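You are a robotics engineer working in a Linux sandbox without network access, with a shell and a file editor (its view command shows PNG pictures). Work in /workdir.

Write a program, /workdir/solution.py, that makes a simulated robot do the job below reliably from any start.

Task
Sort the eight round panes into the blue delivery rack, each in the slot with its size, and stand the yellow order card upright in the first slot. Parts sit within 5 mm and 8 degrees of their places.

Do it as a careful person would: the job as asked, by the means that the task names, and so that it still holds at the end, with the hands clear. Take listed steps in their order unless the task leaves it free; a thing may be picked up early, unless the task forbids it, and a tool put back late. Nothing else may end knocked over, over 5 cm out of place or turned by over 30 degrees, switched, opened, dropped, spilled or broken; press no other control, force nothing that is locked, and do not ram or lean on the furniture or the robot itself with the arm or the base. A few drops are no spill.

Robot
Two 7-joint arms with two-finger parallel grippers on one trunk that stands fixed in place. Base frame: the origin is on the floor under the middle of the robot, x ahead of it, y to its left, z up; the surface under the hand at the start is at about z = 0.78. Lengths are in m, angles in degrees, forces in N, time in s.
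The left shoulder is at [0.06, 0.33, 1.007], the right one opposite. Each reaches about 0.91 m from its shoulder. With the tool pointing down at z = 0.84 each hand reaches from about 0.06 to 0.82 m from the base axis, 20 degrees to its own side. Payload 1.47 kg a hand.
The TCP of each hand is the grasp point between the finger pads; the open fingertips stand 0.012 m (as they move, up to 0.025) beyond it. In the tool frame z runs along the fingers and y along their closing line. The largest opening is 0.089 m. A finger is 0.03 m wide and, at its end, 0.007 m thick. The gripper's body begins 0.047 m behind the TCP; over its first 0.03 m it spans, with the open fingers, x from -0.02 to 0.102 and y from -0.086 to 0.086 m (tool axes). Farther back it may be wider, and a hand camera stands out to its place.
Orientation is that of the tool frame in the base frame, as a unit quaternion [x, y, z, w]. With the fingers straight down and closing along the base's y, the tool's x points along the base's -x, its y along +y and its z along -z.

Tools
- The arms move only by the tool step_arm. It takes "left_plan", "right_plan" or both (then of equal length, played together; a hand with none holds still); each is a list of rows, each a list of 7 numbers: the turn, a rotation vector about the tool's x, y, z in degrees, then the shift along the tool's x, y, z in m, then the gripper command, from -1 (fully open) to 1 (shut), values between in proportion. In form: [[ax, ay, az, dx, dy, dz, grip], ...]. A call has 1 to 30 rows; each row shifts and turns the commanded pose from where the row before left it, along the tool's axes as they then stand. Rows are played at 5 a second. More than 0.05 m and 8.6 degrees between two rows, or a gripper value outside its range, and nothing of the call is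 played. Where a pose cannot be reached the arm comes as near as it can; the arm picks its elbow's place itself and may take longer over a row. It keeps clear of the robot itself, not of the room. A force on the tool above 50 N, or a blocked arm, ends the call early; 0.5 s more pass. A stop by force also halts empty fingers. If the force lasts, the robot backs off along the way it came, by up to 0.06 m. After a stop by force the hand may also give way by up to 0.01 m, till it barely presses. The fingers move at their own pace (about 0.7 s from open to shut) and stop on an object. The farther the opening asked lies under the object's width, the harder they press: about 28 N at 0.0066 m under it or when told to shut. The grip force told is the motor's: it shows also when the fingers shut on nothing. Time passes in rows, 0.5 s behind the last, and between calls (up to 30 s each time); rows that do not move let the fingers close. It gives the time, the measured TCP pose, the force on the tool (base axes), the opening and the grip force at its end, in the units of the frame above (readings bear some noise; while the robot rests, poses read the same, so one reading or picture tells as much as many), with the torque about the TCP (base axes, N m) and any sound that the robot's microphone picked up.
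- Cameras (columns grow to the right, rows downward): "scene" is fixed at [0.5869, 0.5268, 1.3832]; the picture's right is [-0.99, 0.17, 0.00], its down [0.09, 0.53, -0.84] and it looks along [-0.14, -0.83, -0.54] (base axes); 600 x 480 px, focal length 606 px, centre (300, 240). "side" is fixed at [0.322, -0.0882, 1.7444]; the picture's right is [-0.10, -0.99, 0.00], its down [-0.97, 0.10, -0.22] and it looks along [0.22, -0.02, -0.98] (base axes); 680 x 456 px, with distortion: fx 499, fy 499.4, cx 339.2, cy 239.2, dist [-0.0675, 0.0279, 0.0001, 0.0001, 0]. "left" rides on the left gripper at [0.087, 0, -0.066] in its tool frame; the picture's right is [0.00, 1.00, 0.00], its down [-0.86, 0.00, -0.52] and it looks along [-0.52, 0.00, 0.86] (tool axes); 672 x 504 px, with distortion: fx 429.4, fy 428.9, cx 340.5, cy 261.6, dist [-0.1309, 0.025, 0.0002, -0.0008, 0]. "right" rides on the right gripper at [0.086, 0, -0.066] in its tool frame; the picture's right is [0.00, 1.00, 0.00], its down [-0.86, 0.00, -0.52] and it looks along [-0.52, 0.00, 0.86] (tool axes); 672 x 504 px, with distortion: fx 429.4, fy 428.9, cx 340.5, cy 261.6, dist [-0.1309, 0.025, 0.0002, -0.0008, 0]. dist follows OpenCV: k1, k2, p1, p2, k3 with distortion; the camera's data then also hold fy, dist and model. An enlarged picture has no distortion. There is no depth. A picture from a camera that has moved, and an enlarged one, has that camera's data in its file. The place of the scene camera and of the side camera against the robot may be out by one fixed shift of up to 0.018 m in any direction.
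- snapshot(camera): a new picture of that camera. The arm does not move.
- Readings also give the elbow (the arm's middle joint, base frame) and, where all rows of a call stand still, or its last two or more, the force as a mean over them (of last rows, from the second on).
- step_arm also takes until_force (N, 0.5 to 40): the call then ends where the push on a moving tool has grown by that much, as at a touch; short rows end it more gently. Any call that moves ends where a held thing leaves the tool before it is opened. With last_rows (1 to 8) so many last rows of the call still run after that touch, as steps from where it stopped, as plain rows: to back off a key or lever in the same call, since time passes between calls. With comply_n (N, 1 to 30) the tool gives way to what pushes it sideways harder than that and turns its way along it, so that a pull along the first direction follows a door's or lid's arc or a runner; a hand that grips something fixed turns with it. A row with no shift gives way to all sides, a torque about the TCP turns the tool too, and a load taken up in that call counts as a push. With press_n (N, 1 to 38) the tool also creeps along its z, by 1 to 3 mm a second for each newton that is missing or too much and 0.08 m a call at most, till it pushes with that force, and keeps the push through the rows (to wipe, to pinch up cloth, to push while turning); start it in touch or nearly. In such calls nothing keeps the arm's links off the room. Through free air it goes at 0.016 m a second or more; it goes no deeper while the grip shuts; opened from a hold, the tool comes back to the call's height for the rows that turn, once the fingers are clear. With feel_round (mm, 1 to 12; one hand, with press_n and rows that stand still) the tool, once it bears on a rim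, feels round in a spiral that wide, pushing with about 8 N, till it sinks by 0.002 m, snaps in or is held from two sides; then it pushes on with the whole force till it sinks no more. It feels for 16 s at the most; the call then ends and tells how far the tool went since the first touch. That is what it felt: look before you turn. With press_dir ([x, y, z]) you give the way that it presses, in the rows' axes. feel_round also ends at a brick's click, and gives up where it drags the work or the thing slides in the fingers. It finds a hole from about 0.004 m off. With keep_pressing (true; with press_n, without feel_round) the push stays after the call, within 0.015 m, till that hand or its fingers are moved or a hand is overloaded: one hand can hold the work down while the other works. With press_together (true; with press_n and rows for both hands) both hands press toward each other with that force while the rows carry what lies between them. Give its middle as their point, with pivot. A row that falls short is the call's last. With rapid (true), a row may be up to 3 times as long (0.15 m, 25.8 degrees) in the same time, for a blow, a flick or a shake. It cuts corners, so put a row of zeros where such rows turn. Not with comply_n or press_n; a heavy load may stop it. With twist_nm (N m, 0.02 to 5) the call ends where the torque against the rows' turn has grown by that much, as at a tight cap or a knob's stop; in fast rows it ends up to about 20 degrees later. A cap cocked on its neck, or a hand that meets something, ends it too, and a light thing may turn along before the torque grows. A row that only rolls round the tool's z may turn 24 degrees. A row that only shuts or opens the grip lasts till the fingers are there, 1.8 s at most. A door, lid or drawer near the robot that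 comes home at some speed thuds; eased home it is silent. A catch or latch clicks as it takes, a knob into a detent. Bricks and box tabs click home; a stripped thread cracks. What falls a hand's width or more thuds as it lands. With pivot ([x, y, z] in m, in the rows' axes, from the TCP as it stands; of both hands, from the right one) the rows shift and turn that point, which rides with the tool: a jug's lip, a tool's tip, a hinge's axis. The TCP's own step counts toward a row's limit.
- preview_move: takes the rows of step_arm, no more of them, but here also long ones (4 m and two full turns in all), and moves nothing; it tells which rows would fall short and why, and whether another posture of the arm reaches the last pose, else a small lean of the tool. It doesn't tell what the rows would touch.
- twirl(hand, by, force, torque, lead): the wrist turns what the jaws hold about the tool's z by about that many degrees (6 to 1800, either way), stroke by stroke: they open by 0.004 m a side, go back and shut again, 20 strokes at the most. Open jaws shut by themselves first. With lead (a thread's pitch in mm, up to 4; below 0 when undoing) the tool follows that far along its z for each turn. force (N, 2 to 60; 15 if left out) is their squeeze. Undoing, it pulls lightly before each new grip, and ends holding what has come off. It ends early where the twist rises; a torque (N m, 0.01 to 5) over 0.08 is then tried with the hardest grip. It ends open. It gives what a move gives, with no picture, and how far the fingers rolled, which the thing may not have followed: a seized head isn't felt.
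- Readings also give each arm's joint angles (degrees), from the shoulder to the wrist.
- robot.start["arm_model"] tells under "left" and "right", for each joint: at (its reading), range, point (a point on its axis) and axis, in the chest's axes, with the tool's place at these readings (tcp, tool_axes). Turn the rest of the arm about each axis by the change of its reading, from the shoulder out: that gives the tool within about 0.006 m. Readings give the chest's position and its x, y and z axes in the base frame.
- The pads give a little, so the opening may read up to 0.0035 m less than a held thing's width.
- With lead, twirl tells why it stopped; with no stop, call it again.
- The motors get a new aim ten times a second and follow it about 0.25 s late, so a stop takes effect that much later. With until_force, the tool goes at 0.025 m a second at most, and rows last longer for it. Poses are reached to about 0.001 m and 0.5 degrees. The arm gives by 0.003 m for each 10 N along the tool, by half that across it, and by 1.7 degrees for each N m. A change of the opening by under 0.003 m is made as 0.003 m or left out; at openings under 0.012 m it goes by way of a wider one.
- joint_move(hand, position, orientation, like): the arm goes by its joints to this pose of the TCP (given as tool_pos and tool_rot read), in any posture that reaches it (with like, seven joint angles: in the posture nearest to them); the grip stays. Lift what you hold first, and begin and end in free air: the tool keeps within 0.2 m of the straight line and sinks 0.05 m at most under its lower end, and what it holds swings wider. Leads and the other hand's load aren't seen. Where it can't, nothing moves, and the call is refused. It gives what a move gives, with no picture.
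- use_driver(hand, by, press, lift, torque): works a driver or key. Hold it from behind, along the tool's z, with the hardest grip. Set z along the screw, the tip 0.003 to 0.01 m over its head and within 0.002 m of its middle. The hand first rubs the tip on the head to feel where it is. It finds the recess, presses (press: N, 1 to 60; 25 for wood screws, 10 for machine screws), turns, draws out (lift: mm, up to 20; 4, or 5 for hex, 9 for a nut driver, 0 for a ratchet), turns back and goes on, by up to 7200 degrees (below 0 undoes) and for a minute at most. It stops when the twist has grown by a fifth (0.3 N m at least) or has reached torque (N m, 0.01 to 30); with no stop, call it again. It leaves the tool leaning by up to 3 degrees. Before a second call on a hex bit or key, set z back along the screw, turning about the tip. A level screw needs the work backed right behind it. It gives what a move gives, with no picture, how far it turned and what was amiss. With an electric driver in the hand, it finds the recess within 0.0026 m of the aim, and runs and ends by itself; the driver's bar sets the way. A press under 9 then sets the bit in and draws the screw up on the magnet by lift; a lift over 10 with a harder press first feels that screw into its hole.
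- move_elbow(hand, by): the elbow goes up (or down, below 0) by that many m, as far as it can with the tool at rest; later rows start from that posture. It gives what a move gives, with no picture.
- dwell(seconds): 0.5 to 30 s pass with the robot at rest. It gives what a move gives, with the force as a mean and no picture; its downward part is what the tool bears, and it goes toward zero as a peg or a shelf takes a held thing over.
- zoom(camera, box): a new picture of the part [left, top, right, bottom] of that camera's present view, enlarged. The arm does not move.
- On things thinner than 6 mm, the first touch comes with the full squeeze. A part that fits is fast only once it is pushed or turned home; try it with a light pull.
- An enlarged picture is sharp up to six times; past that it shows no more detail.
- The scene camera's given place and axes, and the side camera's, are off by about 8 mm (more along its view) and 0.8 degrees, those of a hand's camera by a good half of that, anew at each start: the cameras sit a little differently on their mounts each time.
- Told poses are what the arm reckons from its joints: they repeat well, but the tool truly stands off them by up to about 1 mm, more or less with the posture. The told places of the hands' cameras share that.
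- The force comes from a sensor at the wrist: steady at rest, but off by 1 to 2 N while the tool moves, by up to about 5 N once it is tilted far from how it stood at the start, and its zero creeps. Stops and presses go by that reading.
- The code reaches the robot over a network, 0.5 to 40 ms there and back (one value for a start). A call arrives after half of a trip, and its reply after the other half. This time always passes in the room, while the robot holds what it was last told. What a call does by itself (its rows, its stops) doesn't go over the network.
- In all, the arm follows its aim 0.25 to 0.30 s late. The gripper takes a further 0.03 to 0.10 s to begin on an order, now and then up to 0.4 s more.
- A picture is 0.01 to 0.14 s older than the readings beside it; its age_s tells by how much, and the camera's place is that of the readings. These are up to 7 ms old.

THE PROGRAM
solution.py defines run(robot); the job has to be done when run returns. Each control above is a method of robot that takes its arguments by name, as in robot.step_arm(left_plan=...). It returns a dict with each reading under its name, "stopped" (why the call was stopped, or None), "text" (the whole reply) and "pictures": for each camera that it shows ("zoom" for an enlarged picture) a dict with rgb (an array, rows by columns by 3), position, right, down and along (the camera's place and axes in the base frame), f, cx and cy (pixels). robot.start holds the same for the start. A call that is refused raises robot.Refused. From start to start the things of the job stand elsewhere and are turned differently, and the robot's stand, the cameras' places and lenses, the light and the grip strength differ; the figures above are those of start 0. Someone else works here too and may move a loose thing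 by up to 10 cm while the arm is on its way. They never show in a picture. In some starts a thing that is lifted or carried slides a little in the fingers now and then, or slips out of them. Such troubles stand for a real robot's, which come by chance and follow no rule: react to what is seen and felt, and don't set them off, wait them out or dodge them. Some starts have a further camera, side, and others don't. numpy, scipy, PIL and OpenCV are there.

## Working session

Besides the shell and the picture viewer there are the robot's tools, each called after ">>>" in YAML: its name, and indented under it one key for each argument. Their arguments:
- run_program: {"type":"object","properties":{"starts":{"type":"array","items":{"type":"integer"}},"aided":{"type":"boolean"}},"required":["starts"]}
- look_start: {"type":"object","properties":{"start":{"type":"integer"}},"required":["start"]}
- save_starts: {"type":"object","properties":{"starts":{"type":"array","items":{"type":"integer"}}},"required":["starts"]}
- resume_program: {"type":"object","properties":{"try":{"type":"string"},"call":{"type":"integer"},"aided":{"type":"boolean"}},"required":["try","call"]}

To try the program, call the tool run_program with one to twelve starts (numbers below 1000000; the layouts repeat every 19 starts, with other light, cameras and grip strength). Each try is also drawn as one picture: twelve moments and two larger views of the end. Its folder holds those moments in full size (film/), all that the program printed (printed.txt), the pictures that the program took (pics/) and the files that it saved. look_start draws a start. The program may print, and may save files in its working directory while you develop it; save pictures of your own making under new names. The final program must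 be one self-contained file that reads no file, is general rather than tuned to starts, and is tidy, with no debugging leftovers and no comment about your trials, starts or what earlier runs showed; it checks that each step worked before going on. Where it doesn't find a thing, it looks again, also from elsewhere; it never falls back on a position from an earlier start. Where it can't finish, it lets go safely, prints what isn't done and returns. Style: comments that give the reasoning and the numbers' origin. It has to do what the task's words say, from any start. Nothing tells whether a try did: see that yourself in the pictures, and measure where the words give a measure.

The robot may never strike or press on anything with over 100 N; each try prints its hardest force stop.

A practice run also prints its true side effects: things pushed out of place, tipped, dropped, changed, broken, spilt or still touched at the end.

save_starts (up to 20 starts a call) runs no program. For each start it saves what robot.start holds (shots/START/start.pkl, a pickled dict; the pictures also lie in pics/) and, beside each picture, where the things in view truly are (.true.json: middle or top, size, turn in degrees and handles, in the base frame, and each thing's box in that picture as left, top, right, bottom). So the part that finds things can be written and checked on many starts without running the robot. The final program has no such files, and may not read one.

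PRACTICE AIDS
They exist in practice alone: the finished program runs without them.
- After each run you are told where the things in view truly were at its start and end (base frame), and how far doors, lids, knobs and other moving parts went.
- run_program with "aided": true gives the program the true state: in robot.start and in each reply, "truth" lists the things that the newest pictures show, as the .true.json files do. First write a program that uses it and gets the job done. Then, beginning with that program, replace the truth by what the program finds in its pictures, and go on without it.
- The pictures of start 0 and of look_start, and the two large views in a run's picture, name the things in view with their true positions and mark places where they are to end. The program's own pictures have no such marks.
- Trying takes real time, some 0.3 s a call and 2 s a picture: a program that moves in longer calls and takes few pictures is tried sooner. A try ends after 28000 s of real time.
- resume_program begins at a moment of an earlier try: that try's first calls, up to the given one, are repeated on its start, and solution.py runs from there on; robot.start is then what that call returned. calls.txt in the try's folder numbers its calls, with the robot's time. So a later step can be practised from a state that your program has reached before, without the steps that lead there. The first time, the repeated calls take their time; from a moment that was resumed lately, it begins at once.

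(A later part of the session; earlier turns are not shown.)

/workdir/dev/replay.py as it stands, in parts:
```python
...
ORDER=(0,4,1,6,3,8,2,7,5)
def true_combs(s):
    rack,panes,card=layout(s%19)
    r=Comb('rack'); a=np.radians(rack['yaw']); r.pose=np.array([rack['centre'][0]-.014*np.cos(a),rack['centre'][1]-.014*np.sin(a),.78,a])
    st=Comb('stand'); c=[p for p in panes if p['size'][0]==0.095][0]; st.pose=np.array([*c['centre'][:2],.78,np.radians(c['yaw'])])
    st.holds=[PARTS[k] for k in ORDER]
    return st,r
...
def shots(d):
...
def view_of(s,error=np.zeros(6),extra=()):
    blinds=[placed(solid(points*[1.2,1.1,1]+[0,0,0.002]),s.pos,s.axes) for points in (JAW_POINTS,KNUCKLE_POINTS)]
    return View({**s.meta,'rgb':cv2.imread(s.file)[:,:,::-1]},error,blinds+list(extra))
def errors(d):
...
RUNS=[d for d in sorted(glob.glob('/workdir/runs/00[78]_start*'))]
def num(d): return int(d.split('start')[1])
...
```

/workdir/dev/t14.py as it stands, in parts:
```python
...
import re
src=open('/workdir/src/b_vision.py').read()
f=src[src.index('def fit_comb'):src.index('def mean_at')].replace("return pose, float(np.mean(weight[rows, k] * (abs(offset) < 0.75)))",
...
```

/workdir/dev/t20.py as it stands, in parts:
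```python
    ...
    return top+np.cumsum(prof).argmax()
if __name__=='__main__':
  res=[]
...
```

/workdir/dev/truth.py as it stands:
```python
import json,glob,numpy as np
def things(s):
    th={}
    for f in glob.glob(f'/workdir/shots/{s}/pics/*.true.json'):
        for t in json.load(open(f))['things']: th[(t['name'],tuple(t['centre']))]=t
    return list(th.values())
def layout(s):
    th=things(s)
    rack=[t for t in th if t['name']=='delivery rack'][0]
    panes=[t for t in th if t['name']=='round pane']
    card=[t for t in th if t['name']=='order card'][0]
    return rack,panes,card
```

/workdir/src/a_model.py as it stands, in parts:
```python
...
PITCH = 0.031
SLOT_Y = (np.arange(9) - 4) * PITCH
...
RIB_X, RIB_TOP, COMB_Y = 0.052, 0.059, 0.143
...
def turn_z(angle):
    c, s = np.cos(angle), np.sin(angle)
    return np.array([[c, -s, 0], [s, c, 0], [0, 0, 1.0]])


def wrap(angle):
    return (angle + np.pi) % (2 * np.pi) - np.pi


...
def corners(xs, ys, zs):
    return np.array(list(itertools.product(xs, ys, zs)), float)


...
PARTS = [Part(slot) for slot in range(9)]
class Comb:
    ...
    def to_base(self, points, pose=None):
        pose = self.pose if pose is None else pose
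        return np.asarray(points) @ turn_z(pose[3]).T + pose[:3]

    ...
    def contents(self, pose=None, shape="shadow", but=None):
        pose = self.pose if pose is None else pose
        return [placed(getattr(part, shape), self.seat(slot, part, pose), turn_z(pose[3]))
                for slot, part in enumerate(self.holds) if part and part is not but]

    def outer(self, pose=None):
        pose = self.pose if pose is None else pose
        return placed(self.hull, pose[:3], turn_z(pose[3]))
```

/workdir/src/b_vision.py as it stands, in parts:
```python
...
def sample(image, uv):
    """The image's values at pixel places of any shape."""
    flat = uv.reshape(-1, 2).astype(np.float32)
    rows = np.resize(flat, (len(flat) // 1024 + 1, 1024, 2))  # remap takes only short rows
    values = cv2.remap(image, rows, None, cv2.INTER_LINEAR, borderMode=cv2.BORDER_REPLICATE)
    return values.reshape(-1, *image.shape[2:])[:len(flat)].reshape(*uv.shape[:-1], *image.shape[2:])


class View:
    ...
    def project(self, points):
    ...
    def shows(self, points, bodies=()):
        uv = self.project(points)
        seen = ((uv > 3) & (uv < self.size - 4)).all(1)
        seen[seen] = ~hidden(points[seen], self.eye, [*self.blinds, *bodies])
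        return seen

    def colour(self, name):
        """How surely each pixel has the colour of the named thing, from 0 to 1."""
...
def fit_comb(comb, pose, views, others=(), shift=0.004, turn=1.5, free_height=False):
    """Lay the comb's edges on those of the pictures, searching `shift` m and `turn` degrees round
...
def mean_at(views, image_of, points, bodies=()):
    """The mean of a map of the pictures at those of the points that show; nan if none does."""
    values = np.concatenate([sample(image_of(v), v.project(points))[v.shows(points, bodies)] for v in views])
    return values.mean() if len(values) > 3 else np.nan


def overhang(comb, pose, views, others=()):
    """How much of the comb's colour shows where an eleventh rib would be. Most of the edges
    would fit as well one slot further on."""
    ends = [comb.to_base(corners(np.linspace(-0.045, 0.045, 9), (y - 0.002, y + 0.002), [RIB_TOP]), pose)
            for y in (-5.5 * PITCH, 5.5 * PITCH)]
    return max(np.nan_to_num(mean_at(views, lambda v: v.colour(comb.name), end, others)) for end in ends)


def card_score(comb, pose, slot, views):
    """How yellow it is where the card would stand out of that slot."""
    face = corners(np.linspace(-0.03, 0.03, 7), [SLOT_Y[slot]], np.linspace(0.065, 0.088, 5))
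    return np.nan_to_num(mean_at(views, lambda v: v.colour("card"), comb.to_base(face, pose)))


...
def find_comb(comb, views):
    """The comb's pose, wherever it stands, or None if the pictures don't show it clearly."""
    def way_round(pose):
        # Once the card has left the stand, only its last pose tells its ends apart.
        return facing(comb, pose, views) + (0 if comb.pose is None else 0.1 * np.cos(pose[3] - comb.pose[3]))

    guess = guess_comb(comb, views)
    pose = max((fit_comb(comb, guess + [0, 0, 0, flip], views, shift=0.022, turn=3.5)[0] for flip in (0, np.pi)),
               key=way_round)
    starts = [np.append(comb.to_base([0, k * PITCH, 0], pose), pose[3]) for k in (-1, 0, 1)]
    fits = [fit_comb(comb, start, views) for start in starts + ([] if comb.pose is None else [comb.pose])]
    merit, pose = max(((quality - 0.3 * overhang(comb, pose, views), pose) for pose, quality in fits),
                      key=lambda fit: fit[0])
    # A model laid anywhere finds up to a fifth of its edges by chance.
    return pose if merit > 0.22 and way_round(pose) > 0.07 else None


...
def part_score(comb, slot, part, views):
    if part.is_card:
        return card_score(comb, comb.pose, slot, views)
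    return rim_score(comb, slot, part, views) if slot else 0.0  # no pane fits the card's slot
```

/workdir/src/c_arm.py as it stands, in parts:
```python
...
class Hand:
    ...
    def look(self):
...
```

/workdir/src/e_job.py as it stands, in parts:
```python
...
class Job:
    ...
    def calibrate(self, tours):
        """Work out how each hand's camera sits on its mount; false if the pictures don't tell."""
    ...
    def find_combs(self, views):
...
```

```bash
    def within_reach(self, pose, spare=0.0):
        """The pose, drawn toward the shoulder as far as needed to reach it."""
        nearer = pose + np.outer(np.arange(0, 0.5, 0.002), [*unit(self.shoulder[:2] - pose[:2]), 0, 0, 0, 0])
        return nearer[np.argmax(self.strain(nearer)[0] < MAX_STRETCH - spare)]

    def play(self, poses, **options):
        """One row for each pose. Gives the reason if the arm was stopped on the way."""
        path = np.vstack([self.pose, poses])
        axes = tool_axes(path)
        turns = Rotation.from_matrix(axes[:-1].transpose(0, 2, 1) @ axes[1:]).as_rotvec(degrees=True)
        shifts = np.einsum("nij,ni->nj", axes[:-1], np.diff(path[:, :3], axis=0))
        rows = np.column_stack([turns, shifts, np.full(len(turns), self.grip)]).tolist()
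        for k in range(0, len(rows), 30):
            self.take_in(self.robot.step_arm(**{f"{self.name}_plan": rows[k:k + 30]}, **options))
            if self.reply["stopped"]:
                return self.reply["stopped"]
        if not self.is_at(path[-1]):
            raise Trouble(f"the {self.name} hand fell short of its pose")
        return None

    def is_at(self, pose):
        return np.linalg.norm((self.pose - pose)[:3]) < 0.006 and abs(self.pose - pose)[3:].max() < 0.04

    def go(self, *waypoints):
        """Straight through free air. A still row at each waypoint keeps the corners sharp."""
        poses, last = [], self.pose
        for waypoint in waypoints:
            if abs(waypoint - last).max() > 1e-4:
                straight = between([last, waypoint], 0.025 if self.held else 0.035, 7)
                poses += [self.within_reach(pose) for pose in straight[:-1]] + [waypoint, waypoint]
                last = waypoint
        stopped = poses and self.play(poses)
        if stopped:
            raise Trouble(f"the {self.name} hand was stopped on its way: {stopped}")

    def feel_to(self, pose, force=TOUCH):
        """Slowly to the pose; true if a touch of that many N ended the move."""
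        return bool(self.play(between([self.pose, pose], 0.005, 4), until_force=force))

    def swing(self, pose):
        """By the joints, into the posture with shoulder, elbow and wrist in one upright plane.
        Long runs of rows let the elbow drift; from here no joint is near its end."""
        heading = self.heading(pose)
        like = [-self.side * np.degrees(heading), 0, 0, 90, 0, 90, self.side * np.degrees(pose[3] - heading)]
        try:
            self.take_in(self.robot.joint_move(
                hand=self.name, position=pose[:3].tolist(), like=[float(angle) for angle in like],
                orientation=Rotation.from_matrix(tool_axes(pose)).as_quat().tolist()))
        except self.robot.Refused:
            pass  # nothing has moved, so rows have to do
        if not self.is_at(pose):
            self.go(pose)

    def travel(self, pose):
        """Above everything to the pose. A load goes by rows, since only their path is known."""
        if self.held:
            return self.go(pose)
        if self.pose[2] < SWING_Z - 0.006:
            self.go(self.within_reach(at_height(self.pose, SWING_Z)))
        self.swing(self.within_reach(at_height(pose, max(pose[2], SWING_Z))))
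        if not self.is_at(pose):
            self.go(pose)

    def advance(self, *waypoints):
        """In among the parts, ready to stop at a touch, and keeping the way back."""
        for waypoint in waypoints:
            if not self.is_at(waypoint):
                self.trail.append(self.pose)
                if self.feel_to(waypoint, 1.5 * TOUCH):
                    raise Trouble(f"the {self.name} hand touched something on its way in")

    def withdraw(self):
        trail, self.trail = self.trail, []
        self.go(*trail[::-1])

    def set_gap(self, gap):
        self.grip = 1 - 2 * gap / FULL_GAP
        self.take_in(self.robot.step_arm(**{f"{self.name}_plan": [[0, 0, 0, 0, 0, 0, self.grip]]}))

    def release(self):
        self.held = None
        self.set_gap(WORK_GAP)
        if abs(self.gap - WORK_GAP) > 0.005:
            raise Trouble(f"the {self.name} fingers did not take their working gap")

    def look(self):
        picture = self.robot.snapshot(camera=self.name)["pictures"][self.name]
        eye, axes = told_pose(picture)
        # The camera's told pose is steadier than the tool's, so the tool's is taken from it, by
        # way of the mean of their offsets.
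        self.mounts.append(np.column_stack([self.told[1].T @ axes, self.told[1].T @ (eye - self.told[0])]))
        mount = np.mean(self.mounts, axis=0)
        tool = axes @ Rotation.from_matrix(mount[:, :3]).as_matrix().T
        self.set_pose(eye - tool @ mount[:, 3], tool)
        blinds = [placed(solid(points * [1.2, 1.1, 1] + [0, 0, 0.002]), self.pose[:3], tool)
                  for points in (JAW_POINTS, KNUCKLE_POINTS)]
        if self.held:
            blinds.append(placed(self.held.body(0.003), self.pose[:3], tool))
        return View(picture, self.error, blinds)

    def depth_in_fingers(self):
        """How deep the held part's edge shows between the fingers, in m from an arbitrary mark.
        The camera sees the part edge-on, as a stripe that ends lower the deeper it is held."""
        view, is_card = self.look(), self.held.part.is_card
        column, top = view.project(self.pose[:3] + tool_axes(self.pose) @ [0.03, 0, 0]).astype(int)
        stripe = view.colour("card" if is_card else "rim")[top:, column - 16:column + 17].max(1) - 0.5
        # The card's stripe ends where the pads hide it; a rim's has reflections in it to pass over.
        rows = np.argmax(stripe < 0) if is_card else np.cumsum(stripe).argmax()
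        return rows / 2700  # 0.14 m away and seen at 55 degrees, 1 mm makes 2.7 pixels

    def viewpoint(self, target, distance, yaw, lean, tip):
        """The pose that has the camera look at the target from that distance, but no lower than
        clears the panes. Angles are in degrees; a lean of 31 looks straight down."""
        pose = np.array([*target, *np.radians([yaw, lean, tip])])
        pose[:3] -= tool_axes(pose) @ (np.array([0.087, 0, -0.066]) + distance * np.array([-0.52, 0, 0.86]))
        pose[2] = max(pose[2], SWING_Z + (0.04 if self.held else 0))
        return self.within_reach(pose, 0.015)
E
python - <<'E'
D='/workdir/src/d_plan.py'
s=open(D).read()
s=s.replace('''OVER_RIBS = 0.02     # a lifted part's lower edge over the ribs
OVER_ALL = RIB_TOP + 0.112 + 0.025  # and over the table when carried: the tallest pane and 25 mm
''','''# Heights of a part's lower edge, with room for it to slide down in the fingers.
OVER_RIBS = RIB_TOP + 0.025                               # just lifted out of its slot
OVER_ALL = PARTS[8].seat + PARTS[8].half_height + 0.03    # carried over the tallest pane

# Between a slot and free air. Side 1 has the tool turned round; the poses are the one just over
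# the slot, a bend, and the one above everything.
Way = namedtuple("Way", "cost comb slot side poses")
Plan = namedtuple("Plan", "cost hand grasp way_out way_in")
''')
s=s.replace('''    def pose(self, hand, comb, slot, side, lean):
        """The tool's pose with the part standing in the slot; side 1 has the tool turned round."""
        seat = comb.seat(slot, self.part)
        pose = np.array([*seat, hand.unwound(seat, comb.pose[3] + side * np.pi), lean, 0])''','''    def pose(self, hand, comb, slot, side):
        """The tool's pose with the part standing in the slot."""
        seat = comb.seat(slot, self.part)
        pose = np.array([*seat, hand.unwound(seat, comb.pose[3] + side * np.pi), self.lean, 0])''')
i=s.index('def way_out(')
s=s[:i]+'''def find_way(hand, room, grasp, comb, slot, side):
    """The best Way, or None. Straight up is best. Where the arm can't reach that high so far
    out, the part first goes sideways in its own plane, past its neighbours, then inward."""
    seated = grasp.pose(hand, comb, slot, side)
    lifted = at_height(seated, seated[2] + OVER_RIBS - grasp.part.bottom)
    if not hand.reaches([seated, lifted]) or not room.free(between([lifted, seated], 0.015, 5)):
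        return None
    rise, along = OVER_ALL - OVER_RIBS, turn_z(comb.pose[3])[:2, 0]
    # Sideways, the share of the rise that comes before the bend, and inward.
    options = corners(np.arange(-4, 5) * 0.04, (1, 0.67, 0.33, 0), np.arange(5) * 0.04)
    bends, ends = np.tile(lifted, (2, len(options), 1))
    bends[:, :2] += options[:, :1] * along
    bends[:, 2] += options[:, 1] * rise
    ends[:, :2] = bends[:, :2] + options[:, 2:] * unit(hand.shoulder[:2] - bends[:, :2])
    ends[:, 2] += rise
    stretch, wind = np.max([hand.strain(p) for p in (bends, ends, np.tile(lifted, (len(options), 1)))], axis=0)
    # In metres of detour. A nearly straight arm follows its aim less well, a lean loads the pads
    # with a twist, and a camera that leans below the fingers sees the comb badly.
    costs = (abs(options[:, 0]) + options[:, 2] + 0.03 * (1 - options[:, 1])
             + 6 * np.maximum(0, stretch - 0.62) + 0.2 * abs(grasp.lean) + 0.15 * max(0, -grasp.lean))
    for k in np.argsort(costs, kind="stable"):
        if stretch[k] < MAX_STRETCH and wind[k] < MAX_WIND:
            if room.free(between([lifted, bends[k], ends[k]], 0.015, 5), grasp):
                return Way(costs[k], comb, slot, side, [lifted, bends[k], ends[k]])
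    return None


def find_ways(hand, room, grasp, comb, slot):
    return [way for side in (0, 1) if (way := find_way(hand, room, grasp, comb, slot, side))]


def cheapest(options):
    return min(options, key=lambda option: option.cost, default=None)


def plan_carry(hands, room, part, source, target):
    """The best Plan for one hand to take the part from one (comb, slot) to another, or None."""
    plans = []
    for hand, lean in itertools.product(hands, LEANS):
        grasp = Grasp(part, lean)
        outs = find_ways(hand, room, grasp, *source)
        for out, into in itertools.product(outs, find_ways(hand, room, grasp, *target) if outs else []):
            if hand.reaches(between([out.poses[-1], into.poses[-1]], 0.03, 10)):
                # The same side at both ends keeps the writing facing the front of the row.
                turned = (out.side != into.side) * (1.0 if part.is_card else 0.15)
                plans.append(Plan(out.cost + into.cost + turned, hand, grasp, out, into))
    return cheapest(plans)
'''
open(D,'w').write(s)
E
cat > src/e_job.py <<'E'

# ---------------------------------------------------------------------------------------------
# The job
# ---------------------------------------------------------------------------------------------
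PARK = (0.24, 0.6, 1.2)  # beside the trunk, off the work and out of the other arm's way
# Viewpoints of the right hand (y of the aim, yaw, lean, tip); the left hand's are their mirror
# images. They differ in all three angles, which is what brings out the error of the mount.
TOUR = [(-0.18, 140, 10, 0), (-0.05, 90, 30, 0), (-0.15, 30, 25, 12), (-0.05, -40, 20, 0),
        (0.05, -85, 8, -12), (0.0, -125, 0, 10)]
# Where a tour aims (x, and how much farther outward): first at the middle of what both arms
# reach, then, to look again, nearer and wider, and farther ahead.
AIMS = [(0.53, 0.0), (0.47, 0.1), (0.59, -0.05)]
# Offsets (along the slot, across it) to try when a part meets the comb's top. The V centres a
# pane along its slot; the card has only 1 mm of play between two flat-topped end stops.
PANE_OFFSETS = np.array([(0, 0), (0, 1), (0, -1), (0, 2), (0, -2)]) / 1000
CARD_OFFSETS = np.array([(0, 0), (1.3, 0), (-1.3, 0), (2.6, 0), (-2.6, 0), (0, 1), (0, -1), (3.9, 0), (-3.9, 0)]) / 1000
IN_PLACE = 0.3     # quality of a fit to one picture: about 0.6 on the comb and 0.15 beside it
PRESENT = 0.4      # score of a part: about 0.6 in its slot and 0.25 in an empty one
MAX_SLIDE = 0.009  # a third of the depth of the grip
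MAX_ATTEMPTS = 6   # for each part


class Job:
    def __init__(self, robot):
        self.hands = [Hand(robot, "left"), Hand(robot, "right")]
        self.combs = self.stand, self.rack = Comb("stand"), Comb("rack")
        self.calibrated = False
        self.bar = dict.fromkeys(self.combs, IN_PLACE)
        self.attempts = dict.fromkeys(PARTS, 0)
        self.lost = set()

    # --- Getting about -----------------------------------------------------------------------
    def park(self, hand):
        place = np.array(PARK) * [1, hand.side, 1]
        if np.linalg.norm(hand.pose[:3] - place) > 0.02:
            wind = np.clip(hand.pose[3] - hand.heading(hand.pose), -2, 2)
            pose = np.array([*place, hand.heading(place) + wind, 0, 0])
            hand.travel(pose)
            if hand.held:
                hand.swing(pose)

    def travel(self, hand, pose):
        """One hand at a time works over the table."""
        for other in self.hands:
            if other is not hand:
                self.park(other)
        hand.travel(pose)

    # --- Knowing where things are ------------------------------------------------------------
    def where(self, part):
        return next(((comb, comb.holds.index(part)) for comb in self.combs if part in comb.holds), None)

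    def holder(self):
        return next((hand for hand in self.hands if hand.held), None)

    def tour(self, hand, ahead, outward):
        stops = [hand.viewpoint([ahead, hand.side * (outward - y), TABLE + 0.03], 0.42,
                                -hand.side * yaw, lean, -hand.side * tip) for y, yaw, lean, tip in TOUR]
        if abs(stops[-1][3] - hand.pose[3]) < abs(stops[0][3] - hand.pose[3]):
            stops.reverse()
        views = []
        for pose in stops:
            self.travel(hand, pose)
            views.append(hand.look())
        return views

    def calibrate(self, tours):
        """Work out how each hand's camera sits on its mount; false if the pictures don't tell."""
        def adopt(hand, error):
            hand.error = error
            for view in tours[hand]:
                view.eye, view.axes = corrected(view.told, error)

        for hand, views in tours.items():
            error = mount_error(views)
            if error is None:
                return False
            adopt(hand, error)
        if not self.find_combs(sum(tours.values(), [])):
            return False
        # Features fix the camera's place along the fingers only weakly; the table's height does it well.
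        for hand, views in tours.items():
            high = np.mean([fit_comb(comb, comb.pose, views, free_height=True)[0][2] for comb in self.combs]) - TABLE
            adopt(hand, hand.error + high * np.array([0, -0.52, 0.86, 0, 0, 0]))
        return True

    def find_combs(self, views):
        for comb in self.combs:
            pose = find_comb(comb, views)
            if pose is None:
                return False
            if comb.pose is not None and np.linalg.norm((pose - comb.pose)[:2]) > 0.006:
                print(f"The {comb.name} has been moved.")
                self.bar[comb] = IN_PLACE
            comb.pose = pose
        return True

    def read_slots(self, views):
        """Give each part the slot that shows it best, all told. Gives the parts that show in none."""
        holder = self.holder()
        parts = [part for part in PARTS if not (holder and part is holder.held.part)]
        places = list(itertools.product(self.combs, range(9)))
        # What is known from before or by touch counts a little, so that only clear sight overrules it.
        scores = np.array([[part_score(comb, slot, part, views) + 0.1 * (comb.holds[slot] is part)
                            for comb, slot in places] for part in parts])
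        for comb in self.combs:
            comb.holds = [None] * 9
        for i, k in zip(*linear_sum_assignment(np.maximum(scores, PRESENT), maximize=True)):
            if scores[i, k] > PRESENT:
                comb, slot = places[k]
                comb.holds[slot] = parts[i]
        return {part for part in parts if not self.where(part)}

    def survey(self):
        """Find the combs and what stands in them, looking again from elsewhere for what is missing."""
        missing = None
        for aim in AIMS:
            inner_first = sorted(self.hands, key=lambda hand: abs(hand.pose[1]))
            tours = {hand: self.tour(hand, *aim) for hand in inner_first}
            views = sum(tours.values(), [])
            self.calibrated = self.calibrated or self.calibrate(tours)
            if self.calibrated and self.find_combs(views):
                missing = self.read_slots(views)
                if missing <= self.lost:
                    break
        if missing is None:
            raise Trouble("the stand and the rack were not both found")
        self.lost = missing

    def check(self, hand, comb, leniency):
        """Look whether the comb is still in its place, and refine its pose from this viewpoint."""
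        other = self.rack if comb is self.stand else self.stand
        views, others = [hand.look()], [other.outer(), *other.contents()]
        pose, quality = fit_comb(comb, comb.pose, views, others)
        if quality < leniency * self.bar[comb] or overhang(comb, pose, views, others) > 0.2 + self.bar[comb] ** -1 / 10:
            # Should a survey find it unmoved, it merely shows badly, and less has to do next time.
            self.bar[comb] *= 0.7
            raise Trouble(f"the {comb.name} does not show where it stood")
        comb.pose = pose

    # --- Handling one part -------------------------------------------------------------------
    def approach(self, hand, grasp, way):
        """To just over the slot. Gives the tool's pose for the part standing in it."""
        lifted, bend, above = way.poses
        self.travel(hand, above)
        self.check(hand, way.comb, 1)
        hand.advance(bend, lifted)
        self.check(hand, way.comb, 0.6)  # from close by, the model's small faults show more
        seated = grasp.pose(hand, way.comb, way.slot, way.side)
        hand.trail.append(at_height(seated, lifted[2]))
        hand.go(hand.trail[-1])
        return seated

    def insert(self, hand, way, seated, slide=0.0):
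        """Lower the held part until it stands in the slot, and let go."""
        part = hand.held.part
        # A touch lower than the chamfers can only be the slot's floor. A slide lets the part touch
        # sooner; the picture tells it only roughly, so half of it is allowed for.
        limit = seated[2] + RIB_TOP - CHAMFER_Z - part.bottom - 0.001 + slide / 2
        for k, offset in enumerate(CARD_OFFSETS if part.is_card else PANE_OFFSETS):
            aim = seated + [*turn_z(way.comb.pose[3])[:2, :2] @ offset, 0, 0, 0, 0]
            if k:
                clear = hand.pose[2] + 0.007
                hand.go(at_height(hand.pose, clear), at_height(aim, clear))
            if not hand.feel_to(at_height(aim, aim[2] - 0.008)):
                raise Trouble(f"{part.name} met no floor in its slot")
            if hand.pose[2] < limit:
                way.comb.holds[way.slot] = part
                return hand.release()
        raise Trouble(f"{part.name} would not go into its slot")

    def pick(self, hand, grasp, way):
        part = grasp.part
        seated = self.approach(hand, grasp, way)
        for last in (False, False, True):
            if hand.feel_to(seated):
                raise Trouble(f"the fingers touched something on their way down over {part.name}")
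            hand.set_gap(0)
            way.comb.holds[way.slot] = None
            if not EMPTY_GAP < hand.gap < part.thick + 0.003:
                hand.release()
                raise Trouble(f"the fingers did not close on {part.name}")
            hand.held = grasp
            depth = hand.depth_in_fingers()
            if hand.feel_to(hand.trail[-1], 2 * TOUCH):  # the heaviest pane itself weighs 2 N
                self.insert(hand, way, seated)
                raise Trouble(f"{part.name} stuck in its slot")
            slide = depth - hand.depth_in_fingers()
            if slide < MAX_SLIDE or last:
                break
            print(f"{part.name.capitalize()} slid {1000 * slide:.0f} mm in the fingers: taking a new grip.")
            self.insert(hand, way, seated, slide)
        hand.trail.pop()
        hand.withdraw()

    def put(self, hand, way):
        self.insert(hand, way, self.approach(hand, hand.held, way))
        hand.withdraw()

    # --- Choosing what to do -----------------------------------------------------------------
    def spare_slots(self):
        return [(comb, slot) for comb in self.combs for slot in range(1, 9) if not comb.holds[slot]]

    def plan(self, part):
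        """Straight to the part's own slot, or else to a spare one: where the other hand can take
        over, or out of the way while its own is taken."""
        room, source, home = Room(self.combs, part), self.where(part), (self.rack, part.slot)
        taken = self.rack.holds[part.slot]
        direct = not taken and plan_carry(self.hands, room, part, source, home)
        if direct:
            return direct
        relays = []
        for place in self.spare_slots():
            first = plan_carry(self.hands, room, part, source, place)
            if first and taken and place[0] is self.stand:
                relays.append(first)
            elif first and not taken and (second := plan_carry(self.hands, room, part, place, home)):
                relays.append(first._replace(cost=first.cost + second.cost))
        return cheapest(relays)

    def unload(self, hand):
        """Stand the held part in its own slot or, where that keeps failing, in any other."""
        part = hand.held.part
        room, ways = Room(self.combs, part), []
        if self.attempts[part] <= MAX_ATTEMPTS // 2 and not self.rack.holds[part.slot]:
            ways = find_ways(hand, room, hand.held, self.rack, part.slot)
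        if not ways:
            ways = [way for place in self.spare_slots() if place != (self.rack, part.slot)
                    for way in find_ways(hand, room, hand.held, *place)]
        if not ways:
            raise Trouble(f"no slot is within reach for {part.name}")
        ways.sort(key=lambda way: way.cost)
        self.put(hand, ways[0])

    def next_part(self):
        """Largest first, as on the leaflet: then no taller pane stands by in the stand, and one
        side is always free in the rack. A part whose slot is taken waits for those in the rack."""
        if self.holder():
            return self.holder().held.part
        waiting = [part for part in PARTS[::-1] if self.attempts[part] < MAX_ATTEMPTS
                   and self.where(part) not in (None, (self.rack, part.slot))]
        return next(itertools.chain((part for part in waiting if not self.rack.holds[part.slot]),
                                    (part for part in waiting if part in self.rack.holds)), None)

    def deliver(self, part):
        if self.holder():
            return self.unload(self.holder())
        plan = self.plan(part)
        if not plan:
            self.attempts[part] = MAX_ATTEMPTS
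            return print(f"No safe way was found for {part.name}.")
        self.pick(plan.hand, plan.grasp, plan.way_out)
        self.put(plan.hand, plan.way_in)

    def work(self):
        for hand in self.hands:
            hand.release()
        self.survey()
        while part := self.next_part():
            self.attempts[part] += 1
            if self.attempts[part] > MAX_ATTEMPTS + 2:
                raise Trouble(f"no slot takes {part.name}")
            try:
                self.deliver(part)
                if self.next_part():
                    continue
            except Trouble as trouble:
                print(f"Looking again: {trouble}.")
                for hand in self.hands:
                    hand.withdraw()
            self.survey()  # after trouble, and as the last check


def run(robot):
    job = Job(robot)
    try:
        job.work()
    except (Trouble, robot.Refused) as trouble:
        print(f"Giving up: {trouble}.")
    for hand in job.hands:
        steps = [Hand.withdraw, job.unload, job.park] if hand.held else [Hand.withdraw, job.park]
        for step in steps:
            try:
                step(hand)
            except (Trouble, robot.Refused) as trouble:
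                print(f"While clearing the work: {trouble}.")
    undone = [part for part in PARTS if job.rack.holds[part.slot] is not part]
    for part in undone:
        place = job.where(part)
        print(f"Not done: {part.name} " + (f"stands in slot {place[1] + 1} of the {place[0].name}." if place
                                           else "is in no slot."))
    if not undone:
        print("The eight panes and the order card stand in their slots.")
E
./mk.sh
cat > dev/t2.py <<'E'
from replay import *
exec(open('/workdir/src/e_job.py').read())
class R: start=pickle.load(open('/workdir/shots/0/start.pkl','rb'))
for s in range(int(sys.argv[1]),19,2):
    job=Job(R); job.combs=job.stand,job.rack=true_combs(s); out=[]; t=time.time()
    while part:=job.next_part():
        job.attempts[part]+=1; p=job.plan(part)
        if not p: out.append('---'); job.attempts[part]=9; continue
        out.append(f"{'>' if p.way_in.comb is job.stand or p.way_in.slot!=part.slot else ''}{p.hand.name[0]}{np.degrees(p.grasp.lean):.0f}{'F' if p.way_out.side!=p.way_in.side else ''}({p.cost:.2f})")
        p.way_out.comb.holds[p.way_out.slot]=None; p.way_in.comb.holds[p.way_in.slot]=part
    print(f'{s:2d}',*[f'{o:12s}' for o in out],round(time.time()-t))
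E
cd dev; export OMP_NUM_THREADS=1 OPENBLAS_NUM_THREADS=1; (python t2.py 0 & python t2.py 1; wait) | sort -n
```

```text
1067 solution.py
 0 r10(0.11)    r20(0.18)    r0(0.04)     r20(0.21)    r0(0.00)     r0(0.04)     r0(0.10)     r0(0.00)     r0(0.00)     1
 1 l0(0.04)     l0(0.04)     l0(0.04)     l0(0.04)     r0(0.00)     r0(0.04)     l10(0.09)    r0(0.00)     r0(0.02)     1
 2 l0(0.00)     l0(0.00)     l0(0.00)     l0(0.04)     r0(0.04)     l0(0.10)     l10(0.14)    r0(0.05)     r0(0.00)     1
 3 l10(0.08)    l10(0.11)    r0(0.06)     l20(0.14)    r0(0.00)     r0(0.08)     r-10(0.20)   r0(0.00)     r0(0.00)     1
 4 r0(0.04)     r0(0.10)     r0(0.00)     r10(0.12)    r0(0.00)     r0(0.00)     r0(0.04)     r0(0.00)     r0(0.00)     1
 5 r0(0.00)     r0(0.04)     r0(0.00)     r0(0.05)     r0(0.00)     r0(0.00)     r0(0.00)     r0(0.00)     r0(0.00)     1
 6 r10(0.20)    r38(0.34)    r0(0.05)     l20(0.35)    r0(0.00)     l0(0.06)     l0(0.00)     l0(0.00)     l0(0.00)     1
 7 r0(0.06)     l30F(0.36)   r0(0.00)     l30F(0.40)   r0(0.00)     r0(0.00)     r0(0.06)     r0(0.00)     r0(0.00)     1
 8 r20(0.18)    r38(0.27)    r0(0.09)     r38(0.32)    r0(0.04)     r10(0.11)    r20(0.18)    r0(0.04)     r0(0.00)     1
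 9 r38(0.41)    l30(0.32)    r10(0.18)    l20(0.18)    r0(0.04)     l0(0.04)     l0(0.00)     l0(0.00)     l0(0.00)     1
10 l0(0.04)     l0(0.10)     r0(0.09)     l10(0.23)    r0(0.00)     r10(0.11)    r20(0.21)    r0(0.00)     r0(0.00)     1
11 l10(0.13)    l0(0.08)     l0(0.04)     l0(0.00)     l0(0.00)     l0(0.00)     l0(0.00)     l0(0.00)     l0(0.00)     1
12 r30(0.25)    l30(0.30)    r20(0.18)    l10(0.13)    l0(0.06)     l0(0.04)     l0(0.00)     l0(0.00)     l0(0.00)     1
13 l0(0.02)     l0(0.15)     l0(0.00)     l0(0.22)     l0(0.04)     l0(0.04)     l0(0.06)     l0(0.10)     l10(0.11)    1
14 l0(0.05)     l10(0.18)    l0(0.08)     l30(0.28)    l20(0.24)    l30(0.40)    >l0(0.37)    r20F(0.33)   r20F(0.36)   r0(0.17)     2
15 l0(0.00)     l0(0.00)     l0(0.00)     l0(0.00)     l0(0.05)     r0(0.00)     r0(0.04)     r0(0.00)     r0(0.00)     1
16 l38(0.31)    l38(0.27)    r0(0.05)     l30(0.21)    r0(0.00)     r0(0.06)     l10(0.11)    r0(0.00)     r0(0.00)     1
17 r0(0.18)     l20(0.20)    r0(0.00)     l20(0.14)    r0(0.00)     r0(0.00)     l0(0.04)     r0(0.00)     l0(0.00)     1
18 r0(0.06)     r10(0.11)    r0(0.00)     r10(0.12)    r0(0.00)     r0(0.00)     r0(0.04)     r0(0.00)     r0(0.00)     1
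```

```bash
cd /workdir; python - <<'E'
def sub(f,a,b,n=1):
    s=open(f).read(); assert s.count(a)>=1,(f,a); open(f,'w').write(s.replace(a,b,n))
B,E='src/b_vision.py','src/e_job.py'
s=open(B).read(); i=s.index('def overhang'); j=s.index('def card_score')
s=s[:i]+'''def try_pose(comb, pose, views, others=()):
    """The pose fitted from that one, and its merit. Most edges would fit as well one slot further
    on, so the comb's colour where an eleventh rib would be counts against it."""
    pose, quality = fit_comb(comb, pose, views, others)
    ends = [comb.to_base(corners(np.linspace(-0.045, 0.045, 9), (y - 0.002, y + 0.002), [RIB_TOP]), pose)
            for y in (-5.5 * PITCH, 5.5 * PITCH)]
    overhang = max(np.nan_to_num(mean_at(views, lambda v: v.colour(comb.name), end, others)) for end in ends)
    return pose, quality - 0.4 * overhang


'''+s[j:]
open(B,'w').write(s)
sub(B,'''    fits = [fit_comb(comb, start, views) for start in starts + ([] if comb.pose is None else [comb.pose])]
    merit, pose = max(((quality - 0.3 * overhang(comb, pose, views), pose) for pose, quality in fits),
                      key=lambda fit: fit[0])
''','''    starts += [] if comb.pose is None else [comb.pose]
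    pose, merit = max((try_pose(comb, start, views) for start in starts), key=lambda fit: fit[1])
''')
sub(E,'''        views, others = [hand.look()], [other.outer(), *other.contents()]
        pose, quality = fit_comb(comb, comb.pose, views, others)
        if quality < leniency * self.bar[comb] or overhang(comb, pose, views, others) > 0.2 + self.bar[comb] ** -1 / 10:
''','''        pose, merit = try_pose(comb, comb.pose, [hand.look()], [other.outer(), *other.contents()])
        if merit < leniency * self.bar[comb]:
''')
sub(E,"IN_PLACE = 0.3     # quality of a fit","IN_PLACE = 0.3     # merit of a fit")
E
cat > dev/t4.py <<'E'
from replay import *
exec(open('/workdir/src/e_job.py').read())
class R: start=pickle.load(open('/workdir/shots/0/start.pkl','rb'))
_tp=try_pose
def try_pose(*a):
    r=_tp(*a); M.append(r[1]); return r
for d in RUNS[int(sys.argv[1])::2]:
    S=shots(d)[:12]; V=[view_of(s) for s in S]; job=Job(R); M=[]; t0=time.time()
    ok=job.calibrate({h:[v for v,s in zip(V,S) if s.hand==h.name] for h in job.hands}); M=[]; ok2=job.find_combs(V); t1=time.time()
    out=[]
    for c,t in zip(job.combs,true_combs(num(d))):
        dd=turn_z(t.pose[3]).T@(c.pose-t.pose)[:3]*1000; out.append(f"|{dd[0]:5.1f}{dd[1]:5.1f}{np.degrees(wrap(c.pose[3]-t.pose[3])):5.1f}")
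    sc=np.array([[[part_score(c,k,p,V) for p in PARTS] for k in range(9)] for c in job.combs])
    true=sc[0,np.arange(9),ORDER]
    print(d[-7:],ok,ok2,*out,np.array(M),'true',true.min().round(2),'rack',sc[1,:,1:].max().round(2),sc[1,:,0].max().round(2),'card elsewhere',sc[0,1:,0].max().round(2),round(t1-t0),round(time.time()-t1),flush=True)
E
cd dev; export OMP_NUM_THREADS=1 OPENBLAS_NUM_THREADS=1; time (python t4.py 0 & python t4.py 1; wait)
```

```text
_start2 True True | -0.2  0.1 -0.5 |  0.2  0.3  0.3 [] true 0.62 rack 0.49 0.0 card elsewhere 0.0 16 3
_start1 True True | -0.6  0.7  0.0 | -0.6 -0.3  0.1 [] true 0.66 rack 0.48 0.0 card elsewhere 0.0 17 4
_start6 True True |  0.3  0.4 -0.4 |  0.2  1.3 -0.3 [] true 0.59 rack 0.41 0.0 card elsewhere 0.0 14 3
_start3 True True | -0.9  0.4 -0.0 |  0.9  0.3 -0.1 [] true 0.57 rack 0.53 0.0 card elsewhere 0.0 14 3
_start8 True True | -0.3 -0.7 -0.4 | -0.3  0.1 -0.4 [] true 0.58 rack 0.54 0.0 card elsewhere 0.0 14 3
_start7 True True |  0.8 -0.4  0.3 | -1.3  0.6  0.2 [] true 0.53 rack 0.55 0.0 card elsewhere 0.0 14 3
start10 True True |  0.2  0.1 -0.4 | -1.4  0.9 -0.2 [] true 0.56 rack 0.4 0.0 card elsewhere 0.02 15 3
start11 True True |  0.3  0.2  0.4 | -0.4  0.9  0.3 [] true 0.57 rack 0.49 0.0 card elsewhere 0.0 16 3
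start12 True True | -0.5 -0.2 -0.3 |  0.4  1.1  0.1 [] true 0.55 rack 0.38 0.0 card elsewhere 0.02 14 3
start13 True True | -1.5 -0.2  0.5 |  0.3  0.1 -0.4 [] true 0.62 rack 0.43 0.0 card elsewhere 0.0 15 3
start15 True True |  0.2 -0.5 -0.2 | -0.6  0.1 -0.1 [] true 0.58 rack 0.45 0.0 card elsewhere 0.0 13 3
start16 True True | -1.0  0.1  0.4 | -1.5  0.1  0.7 [] true 0.52 rack 0.54 0.0 card elsewhere 0.0 14 3
start17 True True |  1.2 -0.6  0.0 |  1.4  0.3  0.3 [] true 0.63 rack 0.61 0.0 card elsewhere 0.0 14 3
_start4 True True | -0.8 -0.9 -0.1 |  0.6 -0.0 -0.3 [] true 0.61 rack 0.48 0.0 card elsewhere 0.0 13 3
_start5 True True | -0.2  0.0  0.5 |  0.3 -0.7  0.3 [] true 0.64 rack 0.5 0.0 card elsewhere 0.0 14 3
_start6 True True |  0.5  0.3 -0.4 |  0.7  1.2 -0.3 [] true 0.59 rack 0.41 0.0 card elsewhere 0.0 15 3
_start7 True True |  0.8 -0.3  0.4 | -1.3 -0.1  0.4 [] true 0.53 rack 0.57 0.0 card elsewhere 0.0 13 3
_start9 True True | -1.1  1.0  0.2 | -1.2  0.0 -0.1 [] true 0.51 rack 0.44 0.0 card elsewhere 0.0 14 3
real	2m42.072s
user	4m59.177s
sys	0m16.220s
```

```bash
cd /workdir/dev; cat > t21.py <<'E'
from replay import *
ims=[]
for d in ('/workdir/runs/008_start9','/workdir/runs/008_start16'):
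    S=shots(d)[:12]; e=errors(d); st,r=true_combs(num(d))
    for s in S[:6]:
        v=view_of(s,e[s.hand]); c=v.project(st.to_base([0,0,.09])).astype(int); im=np.pad(cv2.imread(s.file),((300,300),(300,300),(0,0)))
        ims.append(cv2.resize(im[c[1]+300-160:c[1]+300+160,c[0]+300-160:c[0]+300+160],None,fx=1.5,fy=1.5,interpolation=cv2.INTER_CUBIC))
cv2.imwrite('/workdir/v/a.png',np.vstack([np.hstack(ims[k*4:k*4+4]) for k in range(3)]))
E
python t21.py
```

```text
(no output)
```

View /workdir/v/a.png

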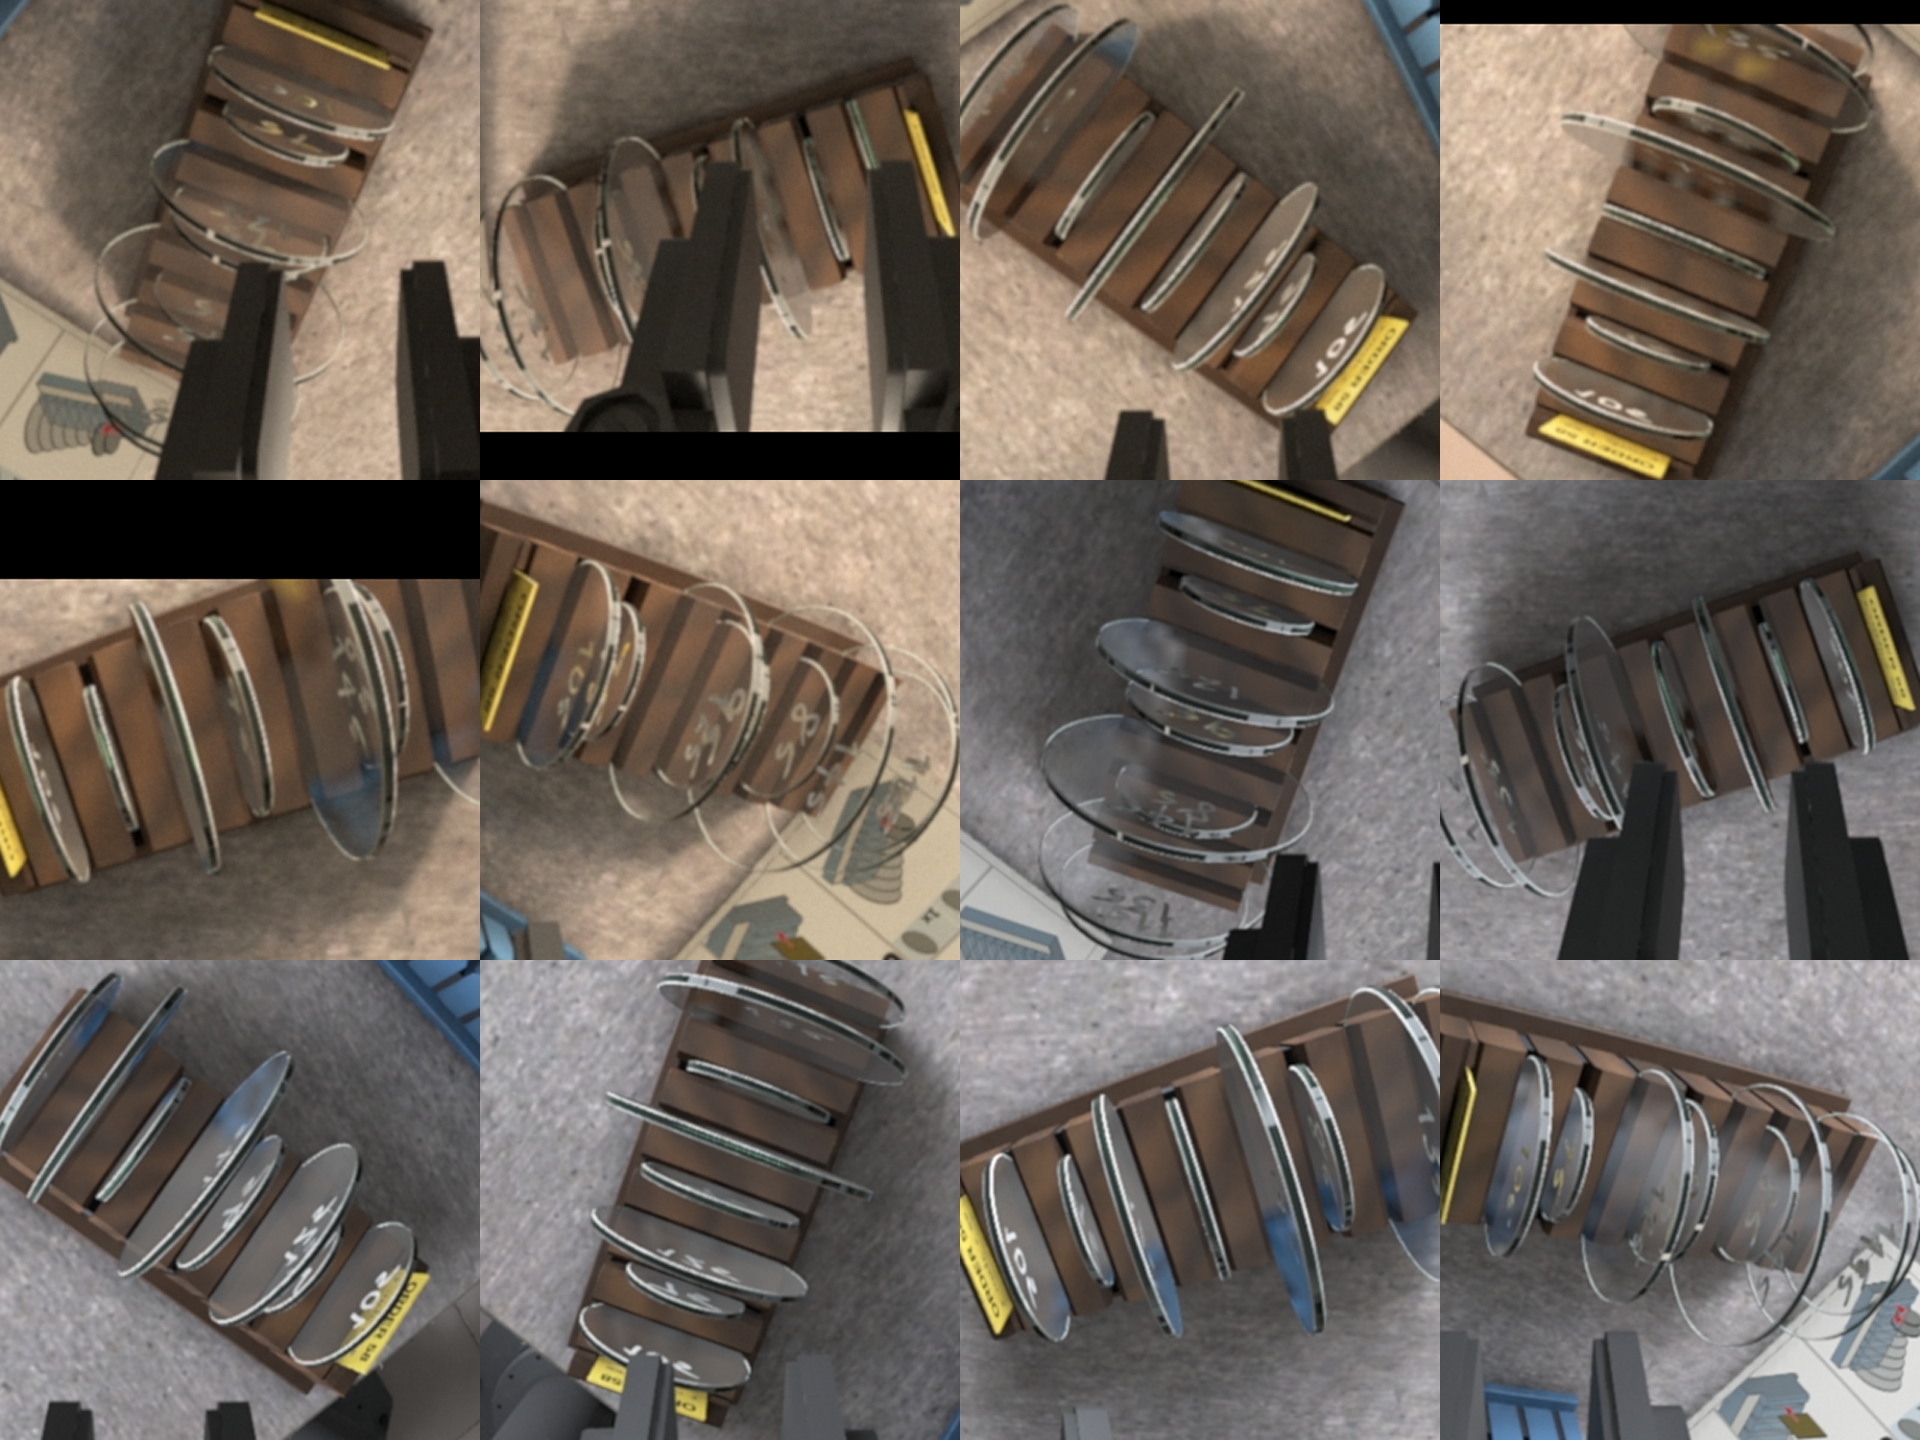

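```bash
cd /workdir/dev; cat > t22.py <<'E'
from replay import *
def ridge(v,k,c,dil):
    t=cv2.morphologyEx(v.tone.min(2),cv2.MORPH_TOPHAT,cv2.getStructuringElement(cv2.MORPH_ELLIPSE,(k,k)))
    if dil: t=cv2.dilate(t,cv2.getStructuringElement(cv2.MORPH_CROSS,(3,3)))
    return t**2/(t**2+c**2)
VAR=[(5,.05,1),(7,.08,1),(7,.08,0),(9,.12,0)]
def table(comb,V,maps):
    out=np.zeros((8,8,3,len(VAR)))
    a=np.linspace(-.5,np.pi+.5,40)
    for slot,part in itertools.product(range(1,9),PARTS[1:]):
        aa=a[part.half_width*np.sin(a)+part.seat>RIB_TOP+.003]
        g=corners(np.radians([-1.2,-.6,0,.6,1.2]),[0,-.005,.005],aa); g=np.repeat(g,2,0); face=np.tile([-.0022,.0022],len(g)//2)
        r=part.half_width-.0003+g[:,1]; z=part.seat+r*np.sin(g[:,2])
        p=comb.to_base(np.column_stack([r*np.cos(g[:,2]),SLOT_Y[slot]+face+g[:,0]*(z-.04),z]))
        tot=np.zeros((len(p),len(VAR))); cnt=np.zeros(len(p))
        for v,m in zip(V,maps):
            seen=v.shows(p); tot+=seen[:,None]*sample(m,v.project(p)); cnt+=seen
        s=tot.reshape(5,3,-1,len(VAR)).sum(2)/np.maximum(cnt.reshape(5,3,-1).sum(2),1)[...,None]
        out[slot-1,part.slot-1]=s[s[:,0,1].argmax()]
    return out
if __name__=='__main__':
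  res=[]
  for d in RUNS[int(sys.argv[1])::2]:
    S=shots(d)[:12]; e=errors(d); V=[view_of(s,e[s.hand]) for s in S]; maps=[np.dstack([ridge(v,*x) for x in VAR]) for v in V]
    T=[]
    for c in true_combs(num(d)):
        c.holds=[None]*9; c.pose=fit_comb(c,c.pose,V)[0]; T.append(table(c,V,maps))
    res.append(T)
  pickle.dump(res,open(f'/tmp/rim{sys.argv[1]}.pkl','wb'))
E
export OMP_NUM_THREADS=1 OPENBLAS_NUM_THREADS=1; time (python t22.py 0 & python t22.py 1; wait)
cat > t23.py <<'E'
import pickle,numpy as np
np.set_printoptions(precision=2,suppress=True,linewidth=220)
T=np.array(pickle.load(open('/tmp/rim0.pkl','rb'))+pickle.load(open('/tmp/rim1.pkl','rb')))
o=np.array((4,1,6,3,8,2,7,5))-1
for w in (0,.5,1):
    S=T[...,0,:]-w*T[...,1:,:].mean(-2)
    true=S[:,0,np.arange(8),o]; wrong=S[:,0].copy(); wrong[:,np.arange(8),o]=-1
    print('w',w,'true min',true.min((0,1)),'med',np.median(true,(0,1)),'wrong max',wrong.max((0,1,2)),'margin',(true-wrong.max(2)).min((0,1)),'empty max',S[:,1].max((0,1,2)))
E
python t23.py
```

```text
w 0 true min [0.2  0.17 0.1  0.09] med [0.51 0.45 0.34 0.3 ] wrong max [0.52 0.5  0.35 0.35] margin [ 0.08  0.05  0.01 -0.05] empty max [0.22 0.24 0.16 0.14]
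w 0.5 true min [0.15 0.12 0.08 0.06] med [0.36 0.31 0.25 0.22] wrong max [0.26 0.25 0.17 0.18] margin [ 0.08  0.06  0.04 -0.  ] empty max [0.11 0.13 0.09 0.08]
w 1 true min [0.1  0.07 0.05 0.04] med [0.19 0.16 0.16 0.13] wrong max [0.03 0.03 0.04 0.04] margin [0.07 0.05 0.04 0.03] empty max [0.04 0.03 0.03 0.03]
real	0m17.765s
user	0m33.182s
sys	0m1.637s
```

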